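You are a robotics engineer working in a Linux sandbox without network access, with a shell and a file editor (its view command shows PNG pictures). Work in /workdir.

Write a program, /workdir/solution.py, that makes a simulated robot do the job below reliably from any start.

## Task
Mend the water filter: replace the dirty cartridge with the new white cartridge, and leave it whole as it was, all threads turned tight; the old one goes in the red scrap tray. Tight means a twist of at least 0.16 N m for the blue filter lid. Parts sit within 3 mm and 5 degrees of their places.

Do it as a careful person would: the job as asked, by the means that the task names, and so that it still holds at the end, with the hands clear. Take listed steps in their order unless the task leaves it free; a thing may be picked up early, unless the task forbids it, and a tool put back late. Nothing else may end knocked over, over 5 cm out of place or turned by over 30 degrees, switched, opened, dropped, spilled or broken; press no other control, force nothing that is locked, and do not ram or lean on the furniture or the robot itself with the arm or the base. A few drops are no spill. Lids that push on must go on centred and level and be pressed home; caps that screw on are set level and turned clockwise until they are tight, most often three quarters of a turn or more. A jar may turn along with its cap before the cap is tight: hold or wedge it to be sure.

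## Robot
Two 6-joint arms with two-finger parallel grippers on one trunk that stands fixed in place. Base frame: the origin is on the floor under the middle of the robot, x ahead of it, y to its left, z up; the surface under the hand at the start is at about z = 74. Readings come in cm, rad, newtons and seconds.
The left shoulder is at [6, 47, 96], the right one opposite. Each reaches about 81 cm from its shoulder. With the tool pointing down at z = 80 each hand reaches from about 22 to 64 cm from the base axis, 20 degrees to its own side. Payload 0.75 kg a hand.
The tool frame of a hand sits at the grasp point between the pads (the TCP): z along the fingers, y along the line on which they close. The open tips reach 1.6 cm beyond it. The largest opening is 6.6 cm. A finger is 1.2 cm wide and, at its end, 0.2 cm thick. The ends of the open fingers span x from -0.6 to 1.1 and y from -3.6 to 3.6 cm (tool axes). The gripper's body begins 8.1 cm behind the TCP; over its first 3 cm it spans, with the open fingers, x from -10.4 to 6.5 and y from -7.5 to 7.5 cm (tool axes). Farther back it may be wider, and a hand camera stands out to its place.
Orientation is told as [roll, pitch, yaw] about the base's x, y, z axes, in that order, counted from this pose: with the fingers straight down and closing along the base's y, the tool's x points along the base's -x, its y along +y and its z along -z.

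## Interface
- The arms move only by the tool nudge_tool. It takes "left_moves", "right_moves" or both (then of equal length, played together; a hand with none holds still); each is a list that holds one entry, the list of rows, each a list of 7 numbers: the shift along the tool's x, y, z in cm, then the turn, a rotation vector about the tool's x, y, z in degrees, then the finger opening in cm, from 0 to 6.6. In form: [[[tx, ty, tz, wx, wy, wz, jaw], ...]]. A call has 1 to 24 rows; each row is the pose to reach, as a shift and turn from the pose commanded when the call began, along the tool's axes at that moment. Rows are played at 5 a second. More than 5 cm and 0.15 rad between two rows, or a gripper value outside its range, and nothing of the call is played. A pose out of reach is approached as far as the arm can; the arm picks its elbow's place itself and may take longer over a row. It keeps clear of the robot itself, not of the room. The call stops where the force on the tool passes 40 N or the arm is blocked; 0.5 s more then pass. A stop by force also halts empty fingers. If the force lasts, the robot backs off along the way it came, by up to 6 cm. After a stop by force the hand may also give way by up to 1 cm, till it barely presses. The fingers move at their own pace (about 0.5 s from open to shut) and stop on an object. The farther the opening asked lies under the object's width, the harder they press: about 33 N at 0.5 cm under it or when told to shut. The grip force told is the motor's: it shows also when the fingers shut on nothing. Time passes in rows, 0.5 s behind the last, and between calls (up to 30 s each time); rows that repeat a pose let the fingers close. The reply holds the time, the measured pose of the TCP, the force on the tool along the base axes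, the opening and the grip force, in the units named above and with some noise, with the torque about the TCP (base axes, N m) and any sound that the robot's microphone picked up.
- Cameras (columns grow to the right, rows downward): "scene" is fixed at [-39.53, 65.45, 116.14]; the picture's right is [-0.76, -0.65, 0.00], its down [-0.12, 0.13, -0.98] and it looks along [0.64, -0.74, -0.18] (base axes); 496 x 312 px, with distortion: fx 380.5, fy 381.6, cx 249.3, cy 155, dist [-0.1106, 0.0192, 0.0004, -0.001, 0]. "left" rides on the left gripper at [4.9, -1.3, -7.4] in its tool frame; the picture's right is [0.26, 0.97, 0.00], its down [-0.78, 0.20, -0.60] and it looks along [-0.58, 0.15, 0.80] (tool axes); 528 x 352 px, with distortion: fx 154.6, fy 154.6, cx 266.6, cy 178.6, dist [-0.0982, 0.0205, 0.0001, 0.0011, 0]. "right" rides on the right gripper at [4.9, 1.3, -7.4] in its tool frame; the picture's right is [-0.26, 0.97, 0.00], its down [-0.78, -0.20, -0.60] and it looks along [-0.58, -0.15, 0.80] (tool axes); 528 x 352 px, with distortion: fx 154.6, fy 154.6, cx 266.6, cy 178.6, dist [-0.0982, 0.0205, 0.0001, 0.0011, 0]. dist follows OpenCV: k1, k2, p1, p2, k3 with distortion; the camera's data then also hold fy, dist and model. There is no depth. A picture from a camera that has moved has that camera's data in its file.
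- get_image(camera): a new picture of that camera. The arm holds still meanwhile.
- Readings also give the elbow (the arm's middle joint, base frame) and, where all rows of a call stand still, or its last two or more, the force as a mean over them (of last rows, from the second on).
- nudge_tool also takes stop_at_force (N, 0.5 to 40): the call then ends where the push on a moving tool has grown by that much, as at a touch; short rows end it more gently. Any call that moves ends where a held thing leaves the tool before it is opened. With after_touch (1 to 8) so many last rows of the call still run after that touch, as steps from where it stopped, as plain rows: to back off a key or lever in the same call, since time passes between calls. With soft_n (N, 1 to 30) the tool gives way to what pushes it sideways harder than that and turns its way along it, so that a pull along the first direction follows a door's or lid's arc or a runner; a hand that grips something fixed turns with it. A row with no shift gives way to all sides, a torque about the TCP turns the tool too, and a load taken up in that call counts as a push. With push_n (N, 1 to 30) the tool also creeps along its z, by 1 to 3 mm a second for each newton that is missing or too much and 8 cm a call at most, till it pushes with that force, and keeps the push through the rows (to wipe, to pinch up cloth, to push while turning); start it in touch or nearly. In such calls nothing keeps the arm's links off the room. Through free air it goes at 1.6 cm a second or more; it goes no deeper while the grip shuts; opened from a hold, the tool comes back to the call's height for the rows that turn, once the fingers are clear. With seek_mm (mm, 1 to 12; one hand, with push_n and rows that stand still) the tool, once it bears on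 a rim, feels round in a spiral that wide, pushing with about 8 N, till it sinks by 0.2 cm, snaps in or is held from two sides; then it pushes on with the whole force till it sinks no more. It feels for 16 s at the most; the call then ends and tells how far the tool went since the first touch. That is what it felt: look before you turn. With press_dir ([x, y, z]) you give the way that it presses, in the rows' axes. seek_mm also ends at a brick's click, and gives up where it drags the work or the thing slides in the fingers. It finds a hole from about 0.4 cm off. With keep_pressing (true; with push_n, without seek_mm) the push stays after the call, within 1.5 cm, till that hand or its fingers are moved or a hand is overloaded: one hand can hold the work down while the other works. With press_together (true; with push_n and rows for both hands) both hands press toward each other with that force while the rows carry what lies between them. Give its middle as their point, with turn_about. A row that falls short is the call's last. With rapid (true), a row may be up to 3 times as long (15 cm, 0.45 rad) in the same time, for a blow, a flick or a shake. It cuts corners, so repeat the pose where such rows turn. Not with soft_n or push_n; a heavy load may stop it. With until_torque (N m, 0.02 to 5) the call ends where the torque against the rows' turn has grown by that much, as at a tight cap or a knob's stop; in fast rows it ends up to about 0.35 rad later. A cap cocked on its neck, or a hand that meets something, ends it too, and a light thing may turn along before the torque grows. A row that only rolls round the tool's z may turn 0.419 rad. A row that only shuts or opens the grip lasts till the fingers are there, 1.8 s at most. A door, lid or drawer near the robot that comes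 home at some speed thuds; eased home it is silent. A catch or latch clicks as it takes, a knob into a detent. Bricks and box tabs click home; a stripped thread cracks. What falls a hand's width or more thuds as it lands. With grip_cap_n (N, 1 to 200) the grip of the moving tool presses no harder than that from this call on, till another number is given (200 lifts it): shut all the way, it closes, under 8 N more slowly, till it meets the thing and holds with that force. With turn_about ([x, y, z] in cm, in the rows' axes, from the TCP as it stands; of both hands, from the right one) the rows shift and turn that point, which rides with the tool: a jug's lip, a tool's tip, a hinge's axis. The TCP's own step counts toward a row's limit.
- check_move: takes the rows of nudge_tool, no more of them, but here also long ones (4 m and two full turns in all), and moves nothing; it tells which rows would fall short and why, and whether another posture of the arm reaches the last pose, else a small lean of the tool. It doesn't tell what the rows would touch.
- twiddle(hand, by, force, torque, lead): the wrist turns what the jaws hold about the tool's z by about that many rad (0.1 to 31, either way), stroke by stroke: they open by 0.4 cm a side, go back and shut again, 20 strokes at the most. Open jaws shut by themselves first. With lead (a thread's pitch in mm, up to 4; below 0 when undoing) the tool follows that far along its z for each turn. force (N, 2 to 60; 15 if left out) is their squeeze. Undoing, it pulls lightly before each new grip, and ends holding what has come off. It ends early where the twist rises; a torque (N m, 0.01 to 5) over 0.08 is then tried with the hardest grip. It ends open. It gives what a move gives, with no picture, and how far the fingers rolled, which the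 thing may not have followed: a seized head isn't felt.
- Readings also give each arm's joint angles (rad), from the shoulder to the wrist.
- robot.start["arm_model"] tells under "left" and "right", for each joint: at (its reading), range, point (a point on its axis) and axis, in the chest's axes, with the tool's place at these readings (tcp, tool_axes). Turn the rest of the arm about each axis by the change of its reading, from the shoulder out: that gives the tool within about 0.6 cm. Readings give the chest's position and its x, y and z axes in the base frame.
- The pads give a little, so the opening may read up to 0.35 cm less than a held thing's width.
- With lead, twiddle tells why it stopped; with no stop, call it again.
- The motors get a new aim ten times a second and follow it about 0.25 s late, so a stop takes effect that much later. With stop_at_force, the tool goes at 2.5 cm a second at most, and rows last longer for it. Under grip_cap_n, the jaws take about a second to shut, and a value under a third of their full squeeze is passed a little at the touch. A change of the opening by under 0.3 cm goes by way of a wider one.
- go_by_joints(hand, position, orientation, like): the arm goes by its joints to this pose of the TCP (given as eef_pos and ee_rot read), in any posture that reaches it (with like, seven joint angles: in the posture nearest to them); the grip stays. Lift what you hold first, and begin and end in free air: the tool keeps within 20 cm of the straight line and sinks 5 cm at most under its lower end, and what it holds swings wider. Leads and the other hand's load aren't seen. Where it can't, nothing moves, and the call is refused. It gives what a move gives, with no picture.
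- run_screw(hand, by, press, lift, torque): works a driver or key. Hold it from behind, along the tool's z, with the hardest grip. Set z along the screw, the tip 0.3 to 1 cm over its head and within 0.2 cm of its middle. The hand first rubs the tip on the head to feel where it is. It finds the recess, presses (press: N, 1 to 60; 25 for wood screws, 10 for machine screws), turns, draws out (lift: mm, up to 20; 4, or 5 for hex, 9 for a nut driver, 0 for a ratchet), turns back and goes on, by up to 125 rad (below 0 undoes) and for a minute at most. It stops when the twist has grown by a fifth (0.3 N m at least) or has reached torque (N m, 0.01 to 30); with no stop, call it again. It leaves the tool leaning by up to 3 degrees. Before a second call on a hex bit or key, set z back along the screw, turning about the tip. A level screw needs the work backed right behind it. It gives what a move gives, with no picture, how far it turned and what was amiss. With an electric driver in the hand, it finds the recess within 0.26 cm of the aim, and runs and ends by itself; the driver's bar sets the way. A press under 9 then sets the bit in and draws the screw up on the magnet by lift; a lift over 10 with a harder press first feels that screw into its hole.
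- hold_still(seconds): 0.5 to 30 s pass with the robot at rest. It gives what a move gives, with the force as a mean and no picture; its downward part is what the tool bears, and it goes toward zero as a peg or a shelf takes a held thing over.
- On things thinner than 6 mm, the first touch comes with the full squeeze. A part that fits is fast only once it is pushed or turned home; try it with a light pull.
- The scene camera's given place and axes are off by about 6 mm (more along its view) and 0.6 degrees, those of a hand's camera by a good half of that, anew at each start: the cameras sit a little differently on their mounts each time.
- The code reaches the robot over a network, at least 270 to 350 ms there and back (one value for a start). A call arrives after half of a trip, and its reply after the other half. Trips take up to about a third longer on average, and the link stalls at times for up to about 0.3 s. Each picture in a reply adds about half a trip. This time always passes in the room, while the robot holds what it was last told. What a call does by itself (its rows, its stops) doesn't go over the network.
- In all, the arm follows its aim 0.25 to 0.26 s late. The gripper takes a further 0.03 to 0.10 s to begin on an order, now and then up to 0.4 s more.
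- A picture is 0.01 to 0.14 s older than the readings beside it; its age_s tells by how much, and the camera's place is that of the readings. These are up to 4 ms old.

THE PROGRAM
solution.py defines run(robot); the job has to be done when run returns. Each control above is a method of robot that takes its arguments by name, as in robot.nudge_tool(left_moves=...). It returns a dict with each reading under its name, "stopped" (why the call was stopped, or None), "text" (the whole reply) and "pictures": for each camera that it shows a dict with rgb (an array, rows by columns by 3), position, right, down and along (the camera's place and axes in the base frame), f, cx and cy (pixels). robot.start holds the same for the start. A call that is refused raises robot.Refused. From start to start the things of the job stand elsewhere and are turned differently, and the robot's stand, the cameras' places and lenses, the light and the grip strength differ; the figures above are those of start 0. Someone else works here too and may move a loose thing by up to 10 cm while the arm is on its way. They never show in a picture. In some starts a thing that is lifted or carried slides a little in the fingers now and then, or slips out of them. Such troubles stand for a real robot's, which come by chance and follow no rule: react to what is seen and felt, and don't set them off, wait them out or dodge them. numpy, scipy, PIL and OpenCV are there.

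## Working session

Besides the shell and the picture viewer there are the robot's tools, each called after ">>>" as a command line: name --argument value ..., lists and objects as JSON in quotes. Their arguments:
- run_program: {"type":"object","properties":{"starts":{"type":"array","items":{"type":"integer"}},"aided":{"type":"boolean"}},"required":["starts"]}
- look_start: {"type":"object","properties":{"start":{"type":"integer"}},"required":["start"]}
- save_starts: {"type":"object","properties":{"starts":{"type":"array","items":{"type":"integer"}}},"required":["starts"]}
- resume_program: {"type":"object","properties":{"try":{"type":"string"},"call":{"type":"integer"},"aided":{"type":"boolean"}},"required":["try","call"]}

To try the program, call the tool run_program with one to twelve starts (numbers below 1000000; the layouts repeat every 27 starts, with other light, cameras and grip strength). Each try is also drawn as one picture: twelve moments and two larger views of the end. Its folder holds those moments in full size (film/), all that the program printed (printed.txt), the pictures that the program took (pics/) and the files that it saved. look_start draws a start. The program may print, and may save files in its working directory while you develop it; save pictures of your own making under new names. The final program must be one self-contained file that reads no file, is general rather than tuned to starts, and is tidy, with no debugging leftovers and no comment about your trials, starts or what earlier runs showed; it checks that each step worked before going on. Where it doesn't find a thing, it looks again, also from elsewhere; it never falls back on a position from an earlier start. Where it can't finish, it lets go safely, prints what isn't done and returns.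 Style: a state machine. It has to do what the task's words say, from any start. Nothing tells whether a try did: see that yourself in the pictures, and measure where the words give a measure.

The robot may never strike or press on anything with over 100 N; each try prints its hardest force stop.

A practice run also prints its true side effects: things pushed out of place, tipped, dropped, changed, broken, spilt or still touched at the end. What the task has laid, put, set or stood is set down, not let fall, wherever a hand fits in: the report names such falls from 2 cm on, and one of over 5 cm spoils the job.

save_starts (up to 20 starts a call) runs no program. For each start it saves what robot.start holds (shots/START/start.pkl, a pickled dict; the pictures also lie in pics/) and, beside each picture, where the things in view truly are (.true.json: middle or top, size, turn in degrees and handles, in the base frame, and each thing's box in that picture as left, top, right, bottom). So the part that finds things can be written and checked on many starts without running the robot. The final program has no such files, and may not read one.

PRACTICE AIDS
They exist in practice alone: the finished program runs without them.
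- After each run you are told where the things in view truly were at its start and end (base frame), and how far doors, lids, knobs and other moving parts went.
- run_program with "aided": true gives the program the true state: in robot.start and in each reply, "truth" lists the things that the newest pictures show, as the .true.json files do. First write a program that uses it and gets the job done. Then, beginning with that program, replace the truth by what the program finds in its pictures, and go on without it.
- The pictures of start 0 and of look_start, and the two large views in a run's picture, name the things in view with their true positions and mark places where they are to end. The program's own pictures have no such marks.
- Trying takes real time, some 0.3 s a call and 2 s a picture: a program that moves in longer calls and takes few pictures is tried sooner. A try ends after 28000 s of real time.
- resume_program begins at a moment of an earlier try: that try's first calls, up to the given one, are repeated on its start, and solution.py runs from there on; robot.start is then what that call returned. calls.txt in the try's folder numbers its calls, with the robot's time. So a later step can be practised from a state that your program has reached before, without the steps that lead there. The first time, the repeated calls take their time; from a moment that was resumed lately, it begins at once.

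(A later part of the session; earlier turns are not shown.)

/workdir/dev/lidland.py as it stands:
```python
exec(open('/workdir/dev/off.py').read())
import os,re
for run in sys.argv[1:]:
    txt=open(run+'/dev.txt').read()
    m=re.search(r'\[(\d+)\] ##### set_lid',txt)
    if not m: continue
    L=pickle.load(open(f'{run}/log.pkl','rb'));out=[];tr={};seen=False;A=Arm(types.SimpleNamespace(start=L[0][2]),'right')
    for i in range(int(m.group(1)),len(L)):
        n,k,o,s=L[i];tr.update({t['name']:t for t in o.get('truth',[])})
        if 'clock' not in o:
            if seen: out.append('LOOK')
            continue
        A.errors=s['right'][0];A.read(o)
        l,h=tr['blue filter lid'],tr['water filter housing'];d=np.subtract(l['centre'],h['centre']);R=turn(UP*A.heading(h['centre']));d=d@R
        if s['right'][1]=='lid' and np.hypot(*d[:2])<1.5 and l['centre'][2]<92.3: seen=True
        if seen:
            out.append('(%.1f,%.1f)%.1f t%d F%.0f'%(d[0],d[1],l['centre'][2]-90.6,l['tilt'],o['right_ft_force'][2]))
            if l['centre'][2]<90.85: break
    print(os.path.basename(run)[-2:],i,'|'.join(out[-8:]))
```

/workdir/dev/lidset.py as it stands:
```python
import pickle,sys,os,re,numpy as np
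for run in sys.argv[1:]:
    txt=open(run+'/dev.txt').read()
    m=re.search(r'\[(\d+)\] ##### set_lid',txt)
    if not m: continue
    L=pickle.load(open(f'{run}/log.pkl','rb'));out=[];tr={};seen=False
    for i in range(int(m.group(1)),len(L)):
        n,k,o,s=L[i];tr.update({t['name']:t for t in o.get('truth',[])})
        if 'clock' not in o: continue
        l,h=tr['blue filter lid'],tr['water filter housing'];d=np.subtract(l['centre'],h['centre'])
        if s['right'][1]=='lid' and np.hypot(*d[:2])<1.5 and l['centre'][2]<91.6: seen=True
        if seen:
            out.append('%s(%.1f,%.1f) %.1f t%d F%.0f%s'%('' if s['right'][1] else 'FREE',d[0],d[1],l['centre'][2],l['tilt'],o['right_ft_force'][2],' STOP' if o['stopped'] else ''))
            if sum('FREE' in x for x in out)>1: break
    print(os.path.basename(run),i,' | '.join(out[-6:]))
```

```bash
cd /workdir && cat src/40_fit.py src/50_things.py
```

```text
# ---------------------------------------------------------------- fitting shapes to outlines

def rings(*profile):
    """Points on circles about the z axis, each given as (radius, z)."""
    angles = np.linspace(0, 2 * np.pi, 48, endpoint=False)
    return np.vstack([np.c_[r * np.cos(angles), r * np.sin(angles), np.full(48, z)] for r, z in profile])


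def box(half_x, half_y, low, high):
    return np.array([[x, y, z] for x in (-half_x, half_x) for y in (-half_y, half_y) for z in (low, high)])


def silhouette(view, points):
    """The corners of a convex body's outline, as indices."""
    local = (points - view.p) @ view.rot
    flat = local[:, :2] / np.maximum(local[:, 2:], 0.3)
    return cv2.convexHull(flat.astype(np.float32), returnPoints=False)[:, 0]


def outline(view, points, spacing=2.0):
    """Evenly spaced points of a convex body's outline: their weights on the corners, pixels and outward normals."""
    corners = silhouette(view, points)
    corners = np.r_[corners, corners[0]]
    steps = np.linalg.norm(np.diff(view.project(points[corners]), axis=0), axis=1)
    way = np.r_[0, np.cumsum(np.clip(steps, 1e-6, 400))]
    where = np.interp(np.arange(0, way[-1], spacing), way, np.arange(len(way)))
    edge = np.minimum(where.astype(int), len(steps) - 1)
    mix = np.zeros((len(where), len(points)))
    mix[np.arange(len(edge)), corners[edge]] += 1 - (where - edge)
    mix[np.arange(len(edge)), corners[edge + 1]] += where - edge
    uv = view.project(mix @ points)
    along = view.project(mix @ points + 1e-3 * (points[corners[edge + 1]] - points[corners[edge]])) - uv
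    normals = along[:, ::-1] * [1, -1] / (np.linalg.norm(along, axis=1, keepdims=True) + 1e-12)
    return mix, uv, normals


def cover(view, bodies, margin=0):
    """The pixels that convex bodies take up."""
    mask = np.zeros(view.rgb.shape[:2], np.uint8)
    for body in bodies:
        cv2.fillPoly(mask, [np.rint(np.clip(outline(view, body, 4.0)[1], -2000, 2000)).astype(np.int32)], 1)
    return cv2.dilate(mask, np.ones((2 * margin + 1,) * 2)).astype(np.float32)


def free_pixels(view, wanted=None):
    """The pixels that the fingers leave free, and their load too unless that is the wanted thing."""
    tool = view.tool()
    blade = np.vstack([box(0.65, 0.15, 1.7, 1.7) + [0, 0.15, 0], box(1.0, 0, -6.5, -6.5) + [0, 0.2, 0],
                       box(1.6, 0, -7.0, -3.5) + [0, 3.6, 0]])
    knuckle = box(2.1, 1.5, -7.0, -4.0) + [0, 2.5, 0]
    bodies = [tool((part + [0, view.opening / 2, 0]) * [1, side, 1]) for part in (blade, knuckle) for side in (-1, 1)]
    if view.load not in (None, wanted):
        bodies += [(tool @ view.hold.inverse())(part.points) for part in view.load.parts]
    return 1 - cover(view, bodies, 2)


Part = namedtuple("Part", "points contrast hidden_by", defaults=[()])
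Part.__doc__ = """A convex part of a thing: its corners, how the colours inside and outside tell its edge (None if it
only hides other parts), and the parts that may hide its outline."""
CONTRAST = 7


def find_edges(view, contrast, free, uv, normals, reach):
    """How far along each normal the strongest edge lies, and how strong it is."""
    offsets = np.arange(-reach - 1.5, reach + 1.6, 0.5)
    line = uv[:, None] + normals[:, None] * offsets[:, None]
    values, usable = sample(view.smooth, line), sample(free, line) > 0.99
    fall = contrast(values[:, :-4], values[:, 4:]) * (usable[:, :-4] & usable[:, 4:])
    best = 1 + fall[:, 1:-1].argmax(1)
    before, peak, after = (fall[np.arange(len(uv)), best + k] for k in (-1, 0, 1))
    shift = offsets[2 + best] + 0.25 * (after - before) / np.maximum(2 * peak - before - after, 1e-6)
    return shift, peak * (peak >= np.maximum(before, after)) * (np.minimum(before, after) > 0)


class Edges:
    """The edges that some views show near the outline of a thing at a pose."""

    def __init__(self, thing, views, pose, reach):
        self.found, self.visible, self.strength = [], 0, 0
        for view, clear in views:
            for points, contrast, hidden_by in thing.parts:
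                if contrast is None or ((pose(points) - view.p) @ view.rot)[:, 2].min() < 1:
                    continue
                free = clear * (1 - cover(view, [pose(thing.parts[k].points) for k in hidden_by], 1))
                mix, uv, normals = outline(view, pose(points))
                shift, strength = find_edges(view, contrast, free, uv, normals, reach)
                good = strength > CONTRAST
                self.visible += (sample(cv2.erode(free, np.ones((3, 3))), uv[None]) > 0.99).sum()
                self.strength += np.minimum(strength[good], 5 * CONTRAST).sum()
                self.found.append((view, mix[good] @ points, (uv + normals * shift[:, None])[good], normals[good]))
        self.visible = max(self.visible, 25)
        self.strength /= self.visible

    def misses(self, pose):
        """By how many pixels the outline at a pose misses each edge."""
        return np.concatenate([[]] + [((view.project(pose(points)) - uv) * normals).sum(1)
                                      for view, points, uv, normals in self.found])


def fit_pose(thing, views, guess, spread, reaches, frame=None):
    """Fit a thing's pose to its edges; gives the pose and the share of the outline that lies on an edge.

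    spread is the likely size of the guess's error: three shifts and three turns, in `frame`.
    """
    views = [(view, free_pixels(view, thing)) for view in views]
    frame = frame or Pose(guess.p)
    local, spread, numbers = frame.inverse() @ guess, np.array(spread), np.zeros(6)

    def pose(x):
        return frame @ Pose(x[:3] * spread[:3], turn(x[3:] * spread[3:])) @ local

    def misfit(x, edges, scale):
        misses = edges.misses(pose(x))
        return np.r_[np.sign(misses) * scale * np.sqrt(np.log1p((misses / scale) ** 2)), x]

    for reach in reaches:
        edges = Edges(thing, views, pose(numbers), reach)
        numbers = least_squares(misfit, numbers, args=(edges, max(0.6, reach / 4)), max_nfev=15).x
    return pose(numbers), (abs(edges.misses(pose(numbers))) < 1).sum() / edges.visible


# ---------------------------------------------------------------- things

def ramp(value, low, high):
    return np.clip((value - low) / (high - low), 0, 1)


def blue(r, g, b):
    return ramp(b / r, 1.1, 1.4)


def navy(r, g, b):
    return ramp(r - b, 30, 12) * ramp(r, 120, 90)


def yellow(r, g, b):
    return ramp(b / g, 0.58, 0.42) * ramp(g / r, 0.58, 0.68)


def red(r, g, b):
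    return ramp(r / g, 1.7, 2.1) * ramp(b / g, 0.6, 0.75)


def pale(r, g, b):
    return ramp(b / r, 0.66, 0.78) * ramp(r, 70, 100) * ramp(b / r, 1.3, 1.15)


def brown(r, g, b):
    return ramp(r / b, 1.35, 1.6) * ramp(r / g, 2.2, 1.9)


def dark_brown(r, g, b):
    return brown(r, g, b) * ramp(r / cv2.dilate(r * brown(r, g, b) + 1, np.ones((61, 61))), 0.85, 0.75)


def hole(r, g, b):
    return ramp(r / cv2.morphologyEx(r, cv2.MORPH_CLOSE, np.ones((31, 31))), 0.65, 0.45)


def other_than(tint):
    return lambda r, g, b: 1 - tint(r, g, b)


def more(*weights):
    """The contrast of an edge inside which this blend of red, green and blue is stronger."""
    return lambda inside, outside: (inside - outside) @ np.float32(weights)


def any_edge(inside, outside):
    return abs(inside - outside).max(2)


def navy_edge(inside, outside):
    return any_edge(inside, outside) * navy(*cv2.split(inside))


SEATED, CAPPED, SHUT, LOOSE = TABLE + 3.6, TABLE + 15.8, TABLE + 11.9, TABLE + 12.8  # cartridge, cap, lid, lid
IN_HOLDER, ON_STEM, IN_TRAY = TABLE + 2.3, TABLE + 0.9, TABLE + 0.4
NOT_WOOD, NOT_RED, BRIGHT, DIM = more(-0.6, 0, 1), more(-1, 0, 0.4), more(0, 0.3, 0.7), more(-0.7, -0.3, 0)
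ON_TABLE = (1, 1, 1e-3, 1e-4, 1e-4, 0.1)  # the spread of a standing thing's pose
Mark = namedtuple("Mark", "tint height inner outer")
Mark.__doc__ = "A level ring about a standing thing's axis that shows one tint."
Grip = namedtuple("Grip", "hold width")
Grip.__doc__ = "A way to take a thing: the tool's pose in its frame and the opening that holds it."


def grip(height, depth, lean, width):
    """The grip in which a thing's axis crosses the pads at this height, `depth` beyond the TCP."""
    rot = tool_axes(0, lean)
    return Grip(Pose(UP * height - depth * rot[:, 2], rot), width)


class Thing:
    """A part of the job. Its frame lies in the middle of the face that it stands on."""

    PER_CM = 3
    name, parts, marks, grips = "", [], [], []
    radius = height = 0.0  # of the cylinder that the hand has to keep clear of
    bases = []             # low boxes to keep clear of too: half their sides, and their height
    may_slide = 0.0        # how far it may slide in the fingers before it is gripped anew
    period = None          # the turn after which it looks the same; None if it is round
    levels = [TABLE]       # the heights at which it may stand
    fallen = None          # the same thing lying on its side

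    def __init__(self):
        self.pose = None

    def top(self):
        return self.pose.p[2] + self.height

    def level(self):
        return min(self.levels, key=lambda z: abs(z - self.pose.p[2]))

    def grip_yaws(self):
        """The yaws of its frame at which its grips fit; None if they fit all round."""
        return None

    def blocks(self, points):
        """How far points lie beside its body and each of its bases, with the height of that block's top."""
        local = upright(self.pose.p, self.pose.yaw).inverse()(points)[..., :2]
        yield np.maximum(np.linalg.norm(local, axis=-1) - self.radius, 0), self.top()
        for *half, height in self.bases:
            yield np.linalg.norm(np.maximum(abs(local) - half, 0), axis=-1), self.pose.p[2] + height

    def gap(self, points):
        """How far points lie from it, seen from above."""
        return np.min([beside for beside, _ in self.blocks(points)], 0)

    def spots(self, views, z, near=None, within=14, avoid=None):
        """The likeliest places at which the thing may stand on height z, with how well its tints show there."""
        low, high = ((15, -60), (80, 35)) if near is None else (near[:2] - within - 12, near[:2] + within + 12)
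        floor = plane(*(np.arange(a, b, 1 / self.PER_CM) for a, b in zip(low, high)), z)
        score = np.ones(floor.shape[:2])
        if near is not None:
            score *= np.linalg.norm(floor - at(near, z), axis=2) < within
        if avoid is not None:
            score *= avoid.gap(floor) > 0
        frees = [free_pixels(view) for view in views]
        for tint, height, inner, outer in self.marks:
            grid, votes = floor + UP * height, 0
            for view, free in zip(views, frees):
                ray = view.p - grid
                weight = ramp(ray[..., 2:] / np.linalg.norm(ray, axis=2, keepdims=True) ** 3, 0, 1 / 25 ** 2)
                votes += weight * sample(np.dstack([tint(*cv2.split(view.smooth + 4)) * free, free]), view.project(grid))
            steps = np.arange(-int(outer * self.PER_CM), int(outer * self.PER_CM) + 1) / self.PER_CM
            radii = np.hypot(*np.meshgrid(steps, steps))
            ring = (radii >= inner) & (radii <= outer)
            shown, seen = cv2.split(cv2.filter2D(votes, -1, ring / ring.sum()))
            score *= (np.maximum(shown, 0) / (seen + 0.05)) ** (1 / len(self.marks))
        peaks = np.argwhere((score >= cv2.dilate(score, np.ones((9, 9)))) & (score > 0.5))
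        return sorted(((score[i, j], floor[i, j]) for i, j in peaks), key=lambda spot: -spot[0])[:4]

    def best_turn(self, views, p, reach):
        """The upright pose at p whose outline meets the strongest edges."""
        if not self.period:
            return upright(p)
        views = [(view, free_pixels(view)) for view in views]
        poses = [upright(p, yaw) for yaw in np.arange(0, self.period, 6 * DEG)]
        return max(poses, key=lambda pose: Edges(self, views, pose, reach).strength)

    def find(self, views, levels, near=None, within=14, avoid=None):
        """Look for the thing standing on one of these levels; tells how well it shows, 0 if it is not there."""
        best, found = 0.35, False
        spots = [spot for z in levels for spot in self.spots(views, z, near, within, avoid)]
        for score, p in sorted(spots, key=lambda spot: -spot[0]):
            nearest = sorted(views, key=lambda view: -view.detail(p + UP * self.height / 2))[:4]
            last = at(self.pose.p, p[2]) if self.pose and apart(self.pose.p, p) < self.radius else p
            for start, first in (last, (5, 4, 3)), (p, (9, 5, 3)), (p, (5, 4, 3)):
                if score * 0.75 < best:
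                    break
                pose = upright(start)
                for reaches in first, (3, 2):
                    pose = self.best_turn(nearest, pose.p, reaches[1])
                    pose, share = fit_pose(self, nearest, pose, ON_TABLE, reaches)
                if score * share > best:
                    best, found, self.pose = score * share, True, pose
        return best * found

    def measure(self, views, guess):
        """Fit the place, height and tilt of the thing near where it should be; tells whether it is there."""
        pose, share = max((fit_pose(self, views, guess, (0.5, 0.5, 0.5, 0.01, 0.01, 0.05), reaches)
                           for reaches in ((4, 2, 2), (8, 4, 2, 2))), key=lambda fit: fit[1])
        there = share > 0.5 and bool(self.spots(views, pose.p[2], pose(UP * self.marks[0].height), 1.5))
        if there:
            self.pose = pose
        return there


class Fallen(Thing):
    """A thing that lies on its side. `lie` is its pose in a frame on the table under its middle."""

    def __init__(self, thing, lie, parts, marks, grips, period=2 * np.pi):
        super().__init__()
        self.name, self.lie, self.marks, self.period = "fallen " + thing.name, lie, marks, period
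        self.parts = [part._replace(points=lie(part.points)) for part in parts]
        self.grips = [Grip(lie @ hold, width) for hold, width in grips if (lie @ hold).tilt > 125 * DEG]
        self.radius, _, self.height = np.vstack([abs(part.points) for part in self.parts]).max(0)

    def grip_yaws(self):
        return self.pose.yaw + np.arange(0, 2 * np.pi, self.period)


class Housing(Thing):
    """The clear tube on its blue base and metal plate."""

    name, radius, height, period = "housing", 3.3, 13.0, np.pi
    bases = [(8.0, 6.5, 0.4), (7.0, 1.0, 3.2)]
    by_lid = [grip(15.8, 0.4, lean, 5.7) for lean in (0.45, 0.7, 0.9)]
    by_neck = [grip(11.9, 0.6, lean, 5.1) for lean in (0.45, 0.7, 0.9)]
    parts = [Part(box(8.03, 6.53, 0.4, 0.4), NOT_WOOD, (1, 2)),
             Part(rings((3.32, 0.4), (3.32, 4.1), (3.0, 4.4)), NOT_RED, (2, 3)),
             Part(rings((2.6, 4.4), (2.9, 19.5)), None),
             Part(box(7.0, 1.0, 1.0, 3.2), None)]
    marks = [Mark(pale, 0.4, 4.2, 6.3), Mark(other_than(pale), 2.0, 0, 3), Mark(other_than(brown), 2.0, 2.4, 4.2),
             Mark(other_than(pale), 0, 10.4, 11.5)]


class Lid(Thing):
    """The blue screw lid, turned by the bar on its top and carried by its body."""

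    name, radius, height, period = "lid", 2.9, 7.6, np.pi
    by_bar = grip(7.7, 0, 0, 1.1)
    grips, may_slide = [grip(2.4, 0.6, lean, 5.7) for lean in (0.25, 0.45, 0.65)], 1.0
    parts = [Part(rings((2.9, 0.2), (2.9, 5.35), (2.6, 5.65)), NOT_RED, (1,)),
             Part(np.vstack([box(2.22, 0.53, 5.65, 7.5), box(2.07, 0.38, 7.65, 7.65)]), navy_edge)]
    marks = [Mark(blue, 5.6, 0, 2.5), Mark(other_than(blue), 5.6, 3.3, 4.2)]
    levels = [LOOSE, SHUT, TABLE]

    def __init__(self):
        super().__init__()
        self.fallen = Fallen(self, Pose([-3.0, 0, 2.9]) @ tipped(np.pi / 2), self.parts,
                             [Mark(blue, 3.5, 0, 2.5), Mark(other_than(blue), 3.5, 5.0, 6.0)],
                             [grip(3.0, 0.4, lean, 5.7) for lean in (0.7, 0.9, 1.1, 1.3)])


class Cap(Thing):
    """The yellow disc that centres the cartridge under the lid, taken by its knob. A stem hangs below it."""

    name, radius, height = "centring cap", 2.2, 1.5
    grips, may_slide = [grip(1.05 + 0.5 * min(lean, 0.5), 1.15, lean, 1.25) for lean in (0.12, 0.3, 0.5, 0.7)], 0.35
    parts = [Part(rings((2.15, 0), (2.15, 0.43)), more(0.3, 0.7, -1.5), (1,)),
             Part(rings((0.65, 0.43), (0.65, 1.5)), any_edge)]
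    marks = [Mark(yellow, 0.4, 0.7, 1.9), Mark(other_than(yellow), 0.4, 2.5, 3.2)]
    levels = [CAPPED, IN_HOLDER, ON_STEM]

    def __init__(self):
        super().__init__()
        self.fallen = Fallen(self, Pose([0, 0, 1.02]) @ tipped(0.49), self.parts,
                             [mark._replace(height=1.5) for mark in self.marks],
                             [option._replace(hold=upright(0 * UP, spin * DEG) @ option.hold)
                              for spin in (0, 40, -40, 80, -80, 130, -130) for option in self.grips])


class Cartridge(Thing):
    """A cartridge, taken near its upper end."""

    radius, height = 2.0, 12.2
    grips, may_slide = [grip(11.2, 0.5, lean, 3.8) for lean in (0.48, 0.65)], 0.7
    levels = [SEATED, TABLE]

    def __init__(self, name, tint, contrast, side_tint, side_contrast):
        super().__init__()
        self.name = name
        self.parts = [Part(rings((1.95, 12.2)), contrast), Part(rings((0.83, 12.2)), DIM),
                      Part(rings((1.97, 0), (1.97, 12.0)), any_edge, (0,))]
        self.marks = [Mark(hole, 12.2, 0, 0.7), Mark(tint, 12.2, 1.1, 1.75), Mark(other_than(hole), 12.2, 1.1, 1.75)]
        self.fallen = Fallen(self, Pose([-6.1, 0, 1.95]) @ tipped(np.pi / 2),
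                             [Part(rings((1.95, 0), (1.95, 12.2)), side_contrast)],
                             [Mark(side_tint, 2.5, 0, 1.6), Mark(side_tint, 2.5, 0, 6.0),
                              Mark(other_than(side_tint), 2.5, 3.5, 8.0)],
                             [grip(10.4, 0.6, lean, 3.8) for lean in (0.95, 1.15, 1.35, 1.55)], np.pi)


class Holder(Thing):
    name, radius, height, bases, period = "cap holder", 2.8, 2.3, [(2.8, 2.8, 1.0)], np.pi / 2
    parts = [Part(box(2.8, 2.8, 1.0, 1.0), more(-0.3, 0, 1))]
    marks = [Mark(pale, 1.0, 1.3, 2.7), Mark(other_than(pale), 1.0, 4.0, 5.0)]


class Tray(Thing):
    name, radius, height, bases, period = "scrap tray", 6.0, 3.0, [(6.0, 9.0, 3.0)], np.pi
    parts = [Part(np.vstack([box(5.9, 8.9, 3.0, 3.0), box(5.5, 8.5, 0, 0)]), more(0.1, -1, 0.75))]
    marks = [Mark(red, 1.5, 0, 5.5), Mark(red, 1.5, 0, 9.5), Mark(other_than(red), 1.5, 10.0, 12.0)]
```

```bash
cd /workdir && cat src/60_bench.py
```

```text
# ---------------------------------------------------------------- handling

HOVER = 3.8
HAND = np.vstack([plane(np.linspace(-10.4, 6.5, 9), np.linspace(-7.5, 7.5, 9), -8.1).reshape(-1, 3),
                  plane(np.linspace(-2, 2, 3), np.linspace(-7, 7, 9), -3.5).reshape(-1, 3),
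                  box(1, 3.6, 1.6, 1.6), box(1, 5.3, -1, -1)])
SWIVELS = np.array([0, 20, -20, 40, -40, 60, -60, 90, -90]) * DEG


class Bench:
    """The arms, the things on the table and the ways of looking at and handling them."""

    def __init__(self, robot):
        self.arms = self.right, self.left = Arm(robot, "right"), Arm(robot, "left")
        self.table = Table(self.arms)
        self.housing, self.lid, self.cap, self.holder, self.tray = Housing(), Lid(), Cap(), Holder(), Tray()
        self.old = Cartridge("old cartridge", brown, any_edge, dark_brown, DIM)
        self.new = Cartridge("new cartridge", pale, BRIGHT, pale, NOT_WOOD)
        self.things = [self.housing, self.lid, self.cap, self.holder, self.tray, self.old, self.new]
        self.last = None  # the thing that a hand went for last
        self.room = None  # how far each cell of the table lies from its edge and from things that are not the job's

    def standing(self):
        """The things whose place is known and that no hand holds."""
        return [thing for thing in self.things if thing.pose and thing not in (self.right.load, self.left.load)]

    def chart_room(self):
        known = self.table.bare() | np.any([thing.gap(Table.GRID) < 2.5 for thing in self.standing()], 0)
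        known = cv2.morphologyEx(np.pad(np.uint8(known), 30), cv2.MORPH_CLOSE, np.ones((41, 41)))
        self.room = cv2.distanceTransform(known, cv2.DIST_L2, 5)[30:-30, 30:-30] / Table.PER_CM

    def clearance(self, tool, p):
        """The room between a hand that works at p and the things around."""
        points = tool(HAND)
        gaps = [np.hypot(beside, np.maximum(points[:, 2] - top, 0)).min()
                for thing in self.standing() if apart(thing.pose.p, p) > 2 for beside, top in thing.blocks(points)]
        return min(gaps + [3.0])

    def stance(self, arm, p, hold, yaws=None, least=0.5):
        """The upright pose at p in which the arm has most room for a thing so held; None if there is none."""
        poses = [upright(p, yaw) for yaw in (arm.heading(p) + SWIVELS - hold.yaw if yaws is None else yaws)]
        rooms = [(self.clearance(pose @ hold, p), pose) for pose in poses]
        for room, pose in sorted(rooms, key=lambda option: -option[0]):
            if room > least and arm.reaches(pose @ hold) and arm.reaches((pose @ hold).raised(HOVER)):
                return pose
        return None

    def free_spot(self, arm, easy):
        """A near place on the table for the load, best within `easy` cm of the right shoulder."""
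        thing, grid = arm.load, Table.GRID
        gap = np.min([other.gap(grid) for other in self.standing()], 0) - thing.radius
        far, way = (np.linalg.norm(grid[..., :2] - p[:2], axis=2) for p in (self.right.shoulder, thing.pose.p))
        cost = way + 5 * np.maximum([4 - gap, 8 - self.room, far - easy], 0).sum(0)
        free = (gap > 1.5) & (self.room > thing.radius + 2) & (np.roll(self.room, -4 * Table.PER_CM, 0) > 8)
        grid, cost, free = grid[::4, ::4], cost[::4, ::4], free[::4, ::4]
        for place in grid[free][cost[free].argsort()]:
            if self.stance(arm, place, arm.hold, least=1.8):
                return place
        raise Trouble(f"there is no free place for the {thing.name}")

    def travel(self, arm, goal):
        """Go up, across and down to a pose, over whatever stands near the way."""
        now = arm.pose()
        hang = arm.hold.p[2] + 2.5 if arm.load else 4.0
        heights = [now.p[2], goal.p[2], TABLE + hang]
        for thing in self.standing():
            for beside, top in thing.blocks(np.linspace(now.p, goal.p, 20)):
                if beside.min() < 14:
                    heights.append(top + (hang if beside.min() < 7.5 else -2))
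        if apart(now.p, goal.p) > 0.6:
            arm.rise(max(heights), step=3.0)
            if max(heights) > goal.p[2] + 0.6:
                arm.move(goal.level(max(heights)))
        arm.move(goal)

    def rest(self, arm):
        p = np.array([34.0, 38.0 * np.sign(arm.shoulder[1]), 104.0])
        if norm(arm.pose().p - p) > 5:
            self.travel(arm, Pose(p, tool_axes(arm.heading(p))))

    def back_off(self):
        """Let go of what is not being carried, and raise the hands."""
        for arm in self.arms:
            if arm.load is self.housing or (arm.load is self.lid and arm.width < 2):
                self.release(arm)
            if not arm.load and arm.opening < 3:
                arm.grip(3.0)
            arm.rise(min(arm.pose().p[2] + 12, 101.0) if arm.load else 101.0)

    def view_of(self, arm, p, side, height):
        """Take a picture in which p shows beyond the fingertips, shifted to one side by this slope."""
        rot = turn(UP * (arm.heading(p) - arm.hold.yaw)) @ arm.hold.rot if arm.load else tool_axes(arm.heading(p), 0.3)
        ray, camera = rot @ [0, side, 1], rot @ arm.mount.p
        place = p + ray * (height + camera[2] - p[2]) / ray[2] - camera
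        place[0] = np.clip(place[0], p[0] - 4 if arm.load else min(p[0], 24), p[0])
        self.travel(arm, Pose(place, rot))
        return arm.look()

    def locate(self, arm, thing, views=None, z=None):
        """Find a thing near its last place: from here or in the given views, else from other places too."""
        views, near = views or [arm.look()], thing.pose.p
        avoid = self.housing if thing is self.holder else None
        for side in (0.35, -0.35, 0.0, None):
            if thing.find(views, [z or thing.level()], near, avoid=avoid):
                return
            if side is not None:
                views = views[-1:] + [self.view_of(arm, near, side, 101.0)]
        raise Trouble(f"the {thing.name} is not to be seen")

    def locate_site(self, arm, thing, height):
        """Find what a load is to go onto, looking past the load."""
        p = thing.pose.p
        view = self.view_of(arm, p, 0.4 if arm.heading(arm.pose().p) < arm.heading(p) else -0.4, height)
        if arm.load:
            self.check_hold(arm, view)
        self.locate(arm, thing, [view])
        self.move_along(thing, p)
        return thing.pose.p

    def move_along(self, thing, before):
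        """Note that whatever sits on a thing has moved with it from its place before."""
        for other in self.standing():
            if other is not thing and apart(other.pose.p, before) < 1.5:
                other.pose = Pose(at(thing.pose.p, other.pose.p[2]), other.pose.rot)

    def plan_grasp(self, arm, thing, then=()):
        """The thing's pose and a grip that takes it and could also put it at the places `then`, or None."""
        for option in thing.grips:
            pose = self.stance(arm, thing.pose.p, option.hold, thing.grip_yaws())
            if pose and all(self.stance(arm, place, option.hold) for place in then):
                return pose, option
        return None

    def take(self, arm, thing, then=()):
        """Grip a standing thing, looking again until it is where the hand expects it."""
        self.rest(self.left if arm is self.right else self.right)
        arm.jaw = OPEN
        for _ in range(4):
            plan, before = self.plan_grasp(arm, thing, then), thing.pose
            if plan is None:
                raise Trouble(f"the {arm.side} hand cannot get at the {thing.name}")
            pose, option = plan
            tool = pose @ option.hold
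            tops = [other.top() for other in self.standing() if apart(other.pose.p, pose.p) < 1.5]
            self.travel(arm, tool.level(max(tool.p[2] + HOVER, max(tops) + 3.0)))
            self.locate(arm, thing)
            if thing is self.housing:
                self.move_along(thing, before.p)
            turned = thing.grip_yaws() is not None and abs(wrap(thing.pose.yaw - before.yaw, thing.period)) > 0.1
            if norm(thing.pose.p - before.p) < 1.2 and not turned:
                return self.seize(arm, thing, upright(thing.pose.p, pose.yaw), option)
        raise Trouble(f"the {thing.name} does not stay in its place")

    def seize(self, arm, thing, pose, option):
        """Come down on a thing at a pose, shut the fingers and check that they hold it."""
        tool = pose @ option.hold
        arm.jaw = OPEN if option.width > 2 else 2.9
        if option is not self.lid.by_bar:
            arm.settle(tool.level(arm.pose().p[2] - 1), within=0.15, height=0.8)
            if arm.lower(tool.raised(0.6), step=2.0) > 0.6:
                raise Trouble(f"the fingers are held up on their way to the {thing.name}")
        arm.settle(tool, within=0.16 if option is self.lid.by_bar else 0.1, height=0.12 if thing is self.cap else 0.25)
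        hold = upright(pose.p, thing.pose.yaw).inverse() @ arm.pose()
        arm.grip(0)
        if abs(arm.opening - option.width) > 0.4:
            raise Trouble(f"the fingers missed the {thing.name}")
        arm.load, arm.hold, arm.width = thing, hold, arm.opening

    def lift(self, arm, z):
        """Raise the load straight up until its foot is seen at height z."""
        arm.rise(z + arm.hold.p[2], step=0.7)
        self.check_hold(arm, arm.look())
        arm.rise(z + arm.hold.p[2], step=0.7)

    def pick_up(self, arm, thing, then=()):
        """Take a thing and lift it a little. If it slides in the fingers, set it down and take it anew."""
        self.last = thing
        for final in False, False, True:
            if arm.load is not thing:
                self.take(arm, thing, then)
                limit = arm.hold.p[2] + thing.may_slide
                self.lift(arm, thing.pose.p[2] + 2.5)
                if arm.hold.p[2] > limit and not final:
                    self.put(arm, thing.pose.p, 1.5, [thing.pose.yaw])

    def check_hold(self, arm, view):
        """See how the load sits in the fingers: it may have slid down and swung."""
        thing, tool = arm.load, view.tool()
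        before = tool @ arm.hold.inverse()

        def fit(guess, swing):
            pivot = upright(UP * (guess.inverse()(tool.p)[2] - 0.8), arm.hold.yaw)
            frame = guess @ pivot @ tipped(swing)
            spread = 0.2, 0.1, 0.4, 0.003, 0.06 if swing else 0.003, 0.05
            return fit_pose(thing, [view], frame @ pivot.inverse(), spread, (6, 4, 3, 2), frame)

        def better(first, second):
            return second if second[1] > first[1] + 0.04 else first

        pose, share = fit(before, 0)
        for slide in 0.6, 1.2, 1.8, 2.4, -0.6:
            if share < 0.75:
                pose, share = better((pose, share), fit(before.raised(-slide), 0))
        if share < 0.5 or norm(pose.p - before.p) > 0.8:
            pose, share = reduce(better, [fit(pose, swing) for swing in (0.08, -0.08, 0.22, -0.22)], (pose, share))
        if share < 0.35:
            raise Trouble(f"the {thing.name} does not sit right in the hand")
        arm.hold = view.hold = pose.inverse() @ tool

    def line_up(self, arm, p, entry, yaws=None, within=0.1):
        """Bring the load's foot to `entry` cm over p and, from a high entry, down to 1.3 cm; gives its pose at p."""
        thing, pose = arm.load, self.stance(arm, p, arm.hold, yaws) or self.stance(arm, p, arm.hold)
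        if pose is None:
            raise Trouble(f"the {arm.side} hand cannot bring the {thing.name} to {p.round(1)}")
        self.travel(arm, (pose @ arm.hold).raised(entry + 2.0))
        self.check_hold(arm, arm.look())
        tool = pose @ arm.hold
        arm.settle(tool.raised(entry), arm.hold.inverse().p, within, height=0.3)
        if entry > 3 and (arm.lower(tool.raised(entry - 1.6)) > 0.5 or arm.lower(tool.raised(1.3), step=1.2) > 0.5):
            raise Trouble(f"the {thing.name} is held up on its way down")
        return pose

    def put(self, arm, p, entry, yaws=None, slack=0.45):
        """Lower the load until it rests at p and let go."""
        tool = self.line_up(arm, p, entry, yaws, within=slack / 4.5) @ arm.hold
        if entry > 3:
            arm.settle(tool.raised(1.0), arm.hold.inverse().p, height=0.3)
        gap = arm.lower(tool.raised(-0.6 - slack / 2))
        if gap < 0.12:
            raise Trouble(f"nothing bears the {arm.load.name}")
        if gap > 0.6 + 1.5 * slack:
            self.check_hold(arm, arm.look())
            if (arm.pose() @ arm.hold.inverse()).p[2] > p[2] + slack:
                raise Trouble(f"the {arm.load.name} does not go home")
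        self.release(arm)

    def release(self, arm, rise=HOVER):
        """Let go of a load that rests on something, and rise clear of it."""
        thing, tool = arm.load, arm.pose()
        thing.pose = tool @ arm.hold.inverse()
        arm.let_go()
        arm.rise(max(tool.p[2] + rise, thing.top() + 2.5))
        arm.grip(OPEN)

    def confirm(self, arm, thing, p, within=0.45):
        """Check in a picture that a thing stands upright at p; in doubt, look again from the side."""
        def in_place():
            off = thing.pose(UP * thing.height) - UP * thing.height - p
            return norm(off[:2]) < within and abs(off[2]) < 0.5

        views = [arm.look()]
        if thing.measure(views, upright(p, thing.pose.yaw)) and in_place():
            return
        views.append(self.view_of(arm, p + UP * thing.height, 0.35, p[2] + thing.height + 7))
        self.locate(arm, thing, views, p[2])
        thing.measure(views, thing.pose)
        if not in_place():
            raise Trouble(f"the {thing.name} does not sit in its place")

    def stand_aside(self, arm, easy):
        """Stand the load on a free place of the table."""
        thing, p = arm.load, self.free_spot(arm, easy)
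        self.put(arm, p, 1.0, slack=1.2)
        self.confirm(arm, thing, p, within=15)

    def fetch(self, thing, site):
        """Pick a thing up with the right hand; the left hand first brings it nearer if it stands too far off."""
        if self.right.load is thing:
            return
        if self.left.load or not self.plan_grasp(self.right, thing, then=[site]):
            self.pick_up(self.left, thing)
            self.stand_aside(self.left, easy=65)
        self.pick_up(self.right, thing, then=[site])

    def stand_up(self, thing):
        """Take a thing that lies on its side and set it upright."""
        arm = self.right if self.plan_grasp(self.right, thing.fallen) else self.left
        self.take(arm, thing.fallen)
        arm.load, arm.hold = thing, thing.fallen.lie.inverse() @ arm.hold
        self.lift(arm, TABLE + 4.0)
        if thing is self.cap:
            self.holster_cap(arm)
        else:
            self.stand_aside(arm, easy=60)

    def holster_cap(self, arm):
        p = at(self.locate_site(arm, self.holder, 92.0), IN_HOLDER)
        self.put(arm, p, 1.5)
        self.confirm(arm, self.cap, p, within=0.7)
```

```bash
cd /workdir && cat src/70_job.py
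```

```text
# ---------------------------------------------------------------- the job

THREAD = 3 * 2 * np.pi  # from tight to free
SNUG, TIGHT = 0.25, 0.36  # N m: the least twist that counts, and the twist aimed for
SURVEY = {  # places of the tool, each with its yaw and lean
    "left": [(40, 14, 103, -0.7, 0.4), (44, 13, 100, -2.2, 0.0), (46, 16, 100, 0.6, 0.0), (48, 18, 100, -0.6, 0.7)],
    "right": [(40, -30, 105, 0.5, 0.3), (34, -40, 103, 0.2, 0.0), (42, -20, 100, -0.9, 0.0), (46, -16, 103, 0.7, 0.6),
              (34, -8, 104, 0.9, 0.3), (42, -13, 100, 2.3, 0.0), (38, -16, 100, 0.7, 0.0)],
}


class Job(Bench):
    """The state machine. Each state does one step, checks it and names the next state."""

    def __init__(self, robot):
        super().__init__(robot)
        self.wound = THREAD       # how far the lid is screwed on
        self.step = None          # the state to go back to after a recovery
        self.drawn = np.zeros(3)  # how far the filter has been carried from its place

    def scan(self, shift=0.0):
        """Take pictures all over the table."""
        views = []
        for arm in self.left, self.right:
            views.append(arm.look())
            for *p, yaw, lean in SURVEY[arm.side]:
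                arm.move(Pose(np.add(p, shift), tool_axes(yaw, lean)))
                views.append(arm.look())
            self.rest(arm)
        return views

    def survey(self):
        """Calibrate the arms and find the things."""
        views = self.scan(shift=2.0 if self.table.views else 0.0)
        views = views[1:] + views[:1]
        for _ in range(2):
            views = [view for view in views if not self.table.add(view)]
        self.table.adjust(3)
        views = self.table.views
        if any(sum(view.arm is arm for view in views) < len(SURVEY[arm.side]) for arm in self.arms):
            raise Trouble("too few pictures show the table")
        for thing in self.housing, self.new, self.holder, self.tray:
            if not thing.find(views, [TABLE], avoid=None if thing is self.housing else self.housing):
                raise Trouble(f"the {thing.name} is not to be seen")
        if not self.lid.find(views, [SHUT], self.housing.pose.p, 3):
            raise Trouble("the lid is not to be seen")
        self.cap.pose, self.old.pose = (upright(at(self.housing.pose.p, z)) for z in (CAPPED, SEATED))
        self.chart_room()
        return self.unscrew

    def shift_filter(self, by):
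        """Slide the filter a short way, with most of its weight taken off the table."""
        arm, housing = self.right, self.housing
        goal = housing.pose.p + by
        housing.grips = [option for option in (housing.by_lid if self.wound > 1 else housing.by_neck)
                         if arm.reaches(upright(goal + 2 * UP, arm.heading(goal)) @ option.hold)]
        self.take(arm, housing)
        start, tool = housing.pose, arm.pose()
        try:
            arm.rise(tool.p[2] + 1.2, step=0.4)
            arm.move(Pose(tool.p + by + 1.5 * UP, tool.rot), step=0.5)
        finally:
            arm.lower(arm.pose().level(tool.p[2] - 0.3))
            arm.let_go()
            arm.rise(98.0)
            way = at(arm.pose().p - tool.p, 0)
            housing.pose = Pose(start.p + way, start.rot)
            self.move_along(housing, start.p)
            self.drawn += way
        self.locate_site(arm, housing, 100.0)

    def draw_near(self, spare):
        """Bring the filter to where the right hand can turn its lid, with `spare` cm of height left over."""
        high = upright(at(self.housing.pose.p, LOOSE + 2.0 + spare)) @ self.lid.by_bar.hold
        lack = self.right.drawn_in(high).p - high.p
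        if lack.any():
            self.shift_filter(lack + 1.5 * lack / norm(lack))

    def find_lid(self, spare):
        """Find the filter with the lid on it, and have it within reach."""
        arm = self.right
        arm.jaw = OPEN
        self.locate_site(arm, self.housing, 100.0)
        if self.wound > 1:
            self.draw_near(spare)
        p = at(self.housing.pose.p, np.interp(self.wound, (0, THREAD), (LOOSE, SHUT)))
        views = [arm.look()]
        self.travel(arm, (upright(p, arm.heading(p)) @ self.lid.by_bar.hold).raised(HOVER))
        self.locate(arm, self.lid, views + [arm.look()], p[2])

    def stroke(self, angle, per_row, **options):
        """Grip the lid's bar anew and turn it by up to `angle`, pressing the filter onto the table."""
        arm, lid, sign = self.right, self.lid, np.sign(angle)

        def pose(about):
            return upright(at(lid.pose(UP * 6.5), lid.pose.p[2]), about + wrap(lid.pose.yaw - about, np.pi))

        held = arm.load is lid
        if held:
            self.release(arm, rise=2.0)
        wound_back = pose(arm.heading(lid.pose.p) + sign * 78 * DEG)
        if held:
            arm.move((wound_back @ lid.by_bar.hold).raised(2.2), swing=0.14)
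        else:
            self.travel(arm, (wound_back @ lid.by_bar.hold).raised(HOVER))
        if not lid.measure([arm.look()], wound_back):
            raise Trouble("the lid is not where the hand expects it")
        self.seize(arm, lid, pose(wound_back.yaw), lid.by_bar)
        before = arm.q[5]
        arm.roll(sign * min(abs(angle), 165 * DEG - sign * before), per_row, push_n=8, **options)
        self.wound += arm.q[5] - before

    def unscrew(self):
        self.find_lid(spare=3.0)
        while self.wound > -0.5:
            self.stroke(-self.wound - 0.7, 15 * DEG)
        self.release(self.right)
        return self.park_lid

    def park_lid(self):
        arm, housing = self.right, self.housing
        self.wound, before = 0.0, housing.pose
        self.pick_up(arm, self.lid)
        if housing.measure([arm.look()], before.raised(2.0)) and housing.pose.p[2] > TABLE + 1:
            housing.pose, self.wound = before, np.pi
            arm.lower(arm.pose().raised(-4))
            self.release(arm)
            return self.unscrew
        housing.pose = before
        self.lift(arm, CAPPED + 4.0)
        self.stand_aside(arm, easy=56)
        return self.park_cap

    def park_cap(self):
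        self.pick_up(self.right, self.cap, then=[at(self.holder.pose.p, IN_HOLDER)])
        self.holster_cap(self.right)
        return self.scrap_old

    def scrap_old(self):
        arm, old = self.right, self.old
        self.pick_up(arm, old)
        self.lift(arm, self.housing.top() + 2.0)
        p = at(self.locate_site(arm, self.tray, 100.0), IN_TRAY)
        self.put(arm, p, 1.0, slack=1.2)
        self.confirm(arm, old, p, within=2.5)
        return self.insert_new

    def insert_new(self):
        arm, new = self.right, self.new
        self.fetch(new, at(self.housing.pose.p, SEATED))
        p = at(self.locate_site(arm, self.housing, 101.0), SEATED)
        self.put(arm, p, self.housing.top() + 0.7 - SEATED)
        self.confirm(arm, new, p)
        return self.refit_cap

    def refit_cap(self):
        arm, cap, new = self.right, self.cap, self.new
        self.pick_up(arm, cap, then=[at(new.pose.p, CAPPED)])
        self.travel(arm, (upright(new.pose.p, arm.heading(new.pose.p) - arm.hold.yaw) @ arm.hold).level(96.0))
        self.locate(arm, new)
        p = at(new.pose.p, CAPPED)
        self.put(arm, p, 1.5)
        self.confirm(arm, cap, p)
        return self.set_lid

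    def set_lid(self):
        arm, lid, housing = self.right, self.lid, self.housing
        if not arm.load:
            self.locate_site(arm, housing, 100.0)
            self.draw_near(spare=0.5)
        self.fetch(lid, at(housing.pose.p, LOOSE + 2))
        p = at(self.locate_site(arm, housing, 97.0), LOOSE)
        yaw = self.line_up(arm, p, CAPPED + 1.1 - LOOSE, [arm.heading(p) - arm.hold.yaw + 0.4]).yaw
        view = arm.look()
        self.check_hold(arm, view)
        if arm.hold.p[2] > lid.grips[0].hold.p[2] + lid.may_slide:
            self.lift(arm, CAPPED + 4.0)
            self.stand_aside(arm, easy=56)
            return self.set_lid
        p = at(fit_pose(housing, [view], housing.pose, ON_TABLE, (4, 3, 2))[0].p, LOOSE)
        outward = turn(UP * arm.heading(p))[:, 0]  # the way that the soft arm yields when it bears down
        tool = upright(p - 0.13 * outward, yaw) @ arm.hold
        arm.settle(tool.raised(0.7), arm.hold.inverse().p, within=0.07, height=0.3)
        arm.lower(tool.raised(-0.1), step=0.4)
        for twist in 0.2, 0.4, 0.6:  # turning lets the lid find the neck and starts the thread
            arm.move(upright(p - 0.18 * outward - 0.2 * UP, yaw - twist) @ arm.hold, swing=0.05)
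        self.release(arm)
        self.confirm(arm, lid, p, within=1.5)
        return self.tighten

    def tighten(self):
        arm, lid = self.right, self.lid
        self.find_lid(spare=0.0)
        while self.wound < 1.5 * THREAD:
            self.stroke(np.pi, 8 * DEG, until_torque=0.22)
            for _ in range(10):
                if not (arm.stopped or 0.14 < arm.twist) or arm.twist > TIGHT or arm.q[5] > 168 * DEG:
                    break
                arm.roll((3 if arm.twist > SNUG else 5) * DEG, 2 * DEG, push_n=10)
            if arm.twist > TIGHT or (arm.twist > SNUG and arm.q[5] < 160 * DEG):
                break
        else:
            self.release(arm)
            self.wound = 0.0
            return self.set_lid
        arm.roll(-2 * DEG, 2 * DEG)
        self.release(arm)
        self.confirm(arm, lid, at(lid.pose.p, SHUT), within=1.0)
        return self.put_back

    def put_back(self):
        if norm(self.drawn) > 1:
            self.shift_filter(-self.drawn)
        return self.withdraw

    def withdraw(self):
        if self.right.load or self.left.load:
            self.back_off()
        for arm in self.arms:
            if arm.load:
                self.put(arm, self.free_spot(arm, easy=99), 2.0, slack=3.0)
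            self.rest(arm)
        return None

    def recover(self):
        """After a step that went wrong: raise the hands, see where things are now and right what has fallen over."""
        self.back_off()
        thing = self.last
        if self.right.load or self.left.load or not thing:
            return self.step
        self.rest(self.right)
        views = self.scan()
        for site in self.housing, self.holder, self.tray:
            before = site.pose.p
            site.find(views, [TABLE], before, avoid=self.housing if site is self.holder else None)
            self.move_along(site, before)
        if thing.find(views, thing.levels, thing.pose.p, 30) < thing.fallen.find(views, [TABLE], thing.pose.p, 30):
            thing.pose = thing.fallen.pose
            if thing is self.old and self.tray.gap(thing.pose.p) == 0:
                return self.insert_new
            self.stand_up(thing)
        return self.step


def run(robot):
    job = Job(robot)
    state, visits = job.survey, Counter()
    while state:
        if state != job.recover:
            job.step = state
        visits[state, job.step] += 1
        if visits[state, job.step] > 5:
            print(f"Not done: the step {job.step.__name__} and those after it.")
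            state = None if job.step == job.withdraw else job.withdraw
            continue
        print(state.__name__)
        try:
            state = state()
        except (Trouble, robot.Refused, np.linalg.LinAlgError) as trouble:
            print(f"  {trouble}")
            state = job.recover
```

```bash
cd /workdir && ls runs | tail -10 && python3 dev/slides.py runs/025* | cut -c1-200 | tail -20; python3 dev/lidset.py runs/025* | cut -c1-200| tail -12; python3 dev/lidland.py runs/025* | cut -c1-200 | tail -12; for d in runs/025*; do echo $d $(cat $d/printed.txt | tr '\n' ' ' | cut -c1-300); done
```

```text
024_start63
024_start66
025_start67
025_start68
025_start69
025_start70
025_start71
025_start72
025_start73
025_start74
025_start67 grip 28
025_start68 grip 33
025_start69 grip 25
  [103] lid slid at first [ 0.02  0.04 -1.39] tilt 2 move [-0.02 -0.04  1.99] []
  [182] old cartridge slid [-0.   -0.14 -7.11] tilt 1->0 t+5s move [0.15 0.09 5.01] Fz3.6 j0.0
  [224] old cartridge slid at first [ 0.14  0.05 -1.79] tilt 1 move [-0.09 -0.11  2.08] []
025_start70 grip 25
025_start71 grip 32
025_start72 grip 27
025_start73 grip 32
025_start74 grip 33
025_start67 306 (0.0,0.0) 90.6 t0 F16 | (0.0,0.0) 90.6 t0 F9 | (0.0,0.0) 90.6 t0 F9 | (0.0,0.0) 90.6 t0 F8 | FREE(0.0,0.0) 90.6 t0 F-0 | FREE(0.0,0.0) 90.6 t0 F-4
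025_start68 337 (0.1,0.2) 90.9 t2 F9 | (0.0,0.0) 90.6 t0 F3 | (0.0,0.0) 90.6 t0 F5 | (0.0,0.0) 90.6 t0 F6 | FREE(0.0,0.0) 90.6 t0 F-1 | FREE(0.0,0.0) 90.6 t0 F-4
025_start69 375 (0.0,0.0) 90.6 t0 F9 | (0.0,0.0) 90.6 t0 F14 | (0.1,0.0) 90.6 t0 F14 | (0.0,0.0) 90.6 t0 F16 | FREE(0.0,0.0) 90.6 t0 F-2 | FREE(0.0,0.0) 90.6 t0 F-5
025_start70 277 (0.0,0.0) 90.6 t0 F8 | (0.0,0.0) 90.6 t0 F6 | (0.0,0.0) 90.6 t0 F7 | (0.0,0.0) 90.6 t0 F6 | FREE(0.0,0.0) 90.6 t0 F-1 | FREE(0.0,0.0) 90.6 t0 F-5
025_start71 305 (0.0,0.0) 90.6 t0 F14 | (0.0,0.0) 90.6 t0 F8 | (0.0,0.0) 90.6 t0 F10 | (0.0,0.0) 90.6 t0 F6 | FREE(0.0,0.0) 90.6 t0 F-1 | FREE(0.0,0.0) 90.6 t0 F-5
025_start72 292 (0.0,0.0) 90.6 t0 F8 | (0.0,0.0) 90.6 t0 F8 | (0.0,0.0) 90.6 t0 F8 | (0.0,0.0) 90.6 t0 F8 | FREE(0.0,0.0) 90.6 t0 F-2 | FREE(0.0,0.0) 90.6 t0 F-4
025_start73 306 (0.0,0.0) 90.6 t0 F10 | (0.0,0.1) 90.6 t0 F6 | (0.0,0.0) 90.6 t0 F9 | (0.0,0.0) 90.6 t0 F9 | FREE(0.0,0.0) 90.6 t0 F-0 | FREE(0.0,0.0) 90.6 t0 F-4
025_start74 278 (0.0,0.0) 90.6 t0 F7 | (0.1,0.0) 90.6 t0 F1 | (0.0,0.0) 90.6 t0 F-0 | (0.0,0.0) 90.6 t0 F0 | FREE(0.0,0.0) 90.6 t0 F-2 | FREE(0.0,0.0) 90.6 t0 F-4
67 300 (0.1,-0.1)0.8 t0 F3|LOOK|(0.1,0.1)0.5 t0 F3|(0.0,0.0)0.0 t0 F9
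68 326 (0.0,-0.1)1.1 t0 F2|LOOK|(-0.1,0.1)0.2 t0 F1
69 368 (0.1,-0.0)0.7 t1 F3|LOOK|(0.1,-0.1)0.3 t0 F-1|(0.1,0.1)0.3 t0 F-1|(0.0,0.0)0.0 t0 F3
70 270 LOOK|(-0.0,0.1)0.5 t0 F0|(-0.1,0.1)0.4 t0 F-3|(0.1,0.1)0.8 t0 F-5|(0.2,0.1)0.7 t0 F0|(0.1,0.1)0.6 t0 F-2|(-0.1,-0.0)0.4 t0 F2|(0.0,0.0)0.2 t0 F2
71 299 (0.1,-0.2)1.2 t0 F3|LOOK|(0.1,-0.1)0.7 t0 F2|(-0.0,0.1)0.4 t0 F0|(0.0,0.0)0.0 t0 F10
72 279 (0.1,0.0)1.0 t1 F2|LOOK|(-0.1,-0.1)0.1 t1 F-1
73 300 (0.0,-0.1)0.8 t0 F3|LOOK|(0.0,0.0)0.5 t1 F2|(0.0,0.0)0.0 t0 F7
74 269 (0.0,-0.1)0.9 t1 F3|LOOK|(-0.1,-0.1)0.2 t1 F-1
runs/025_start67
runs/025_start68
runs/025_start69 the old cartridge slipped out of the hand
runs/025_start70
runs/025_start71
runs/025_start72
runs/025_start73
runs/025_start74
```

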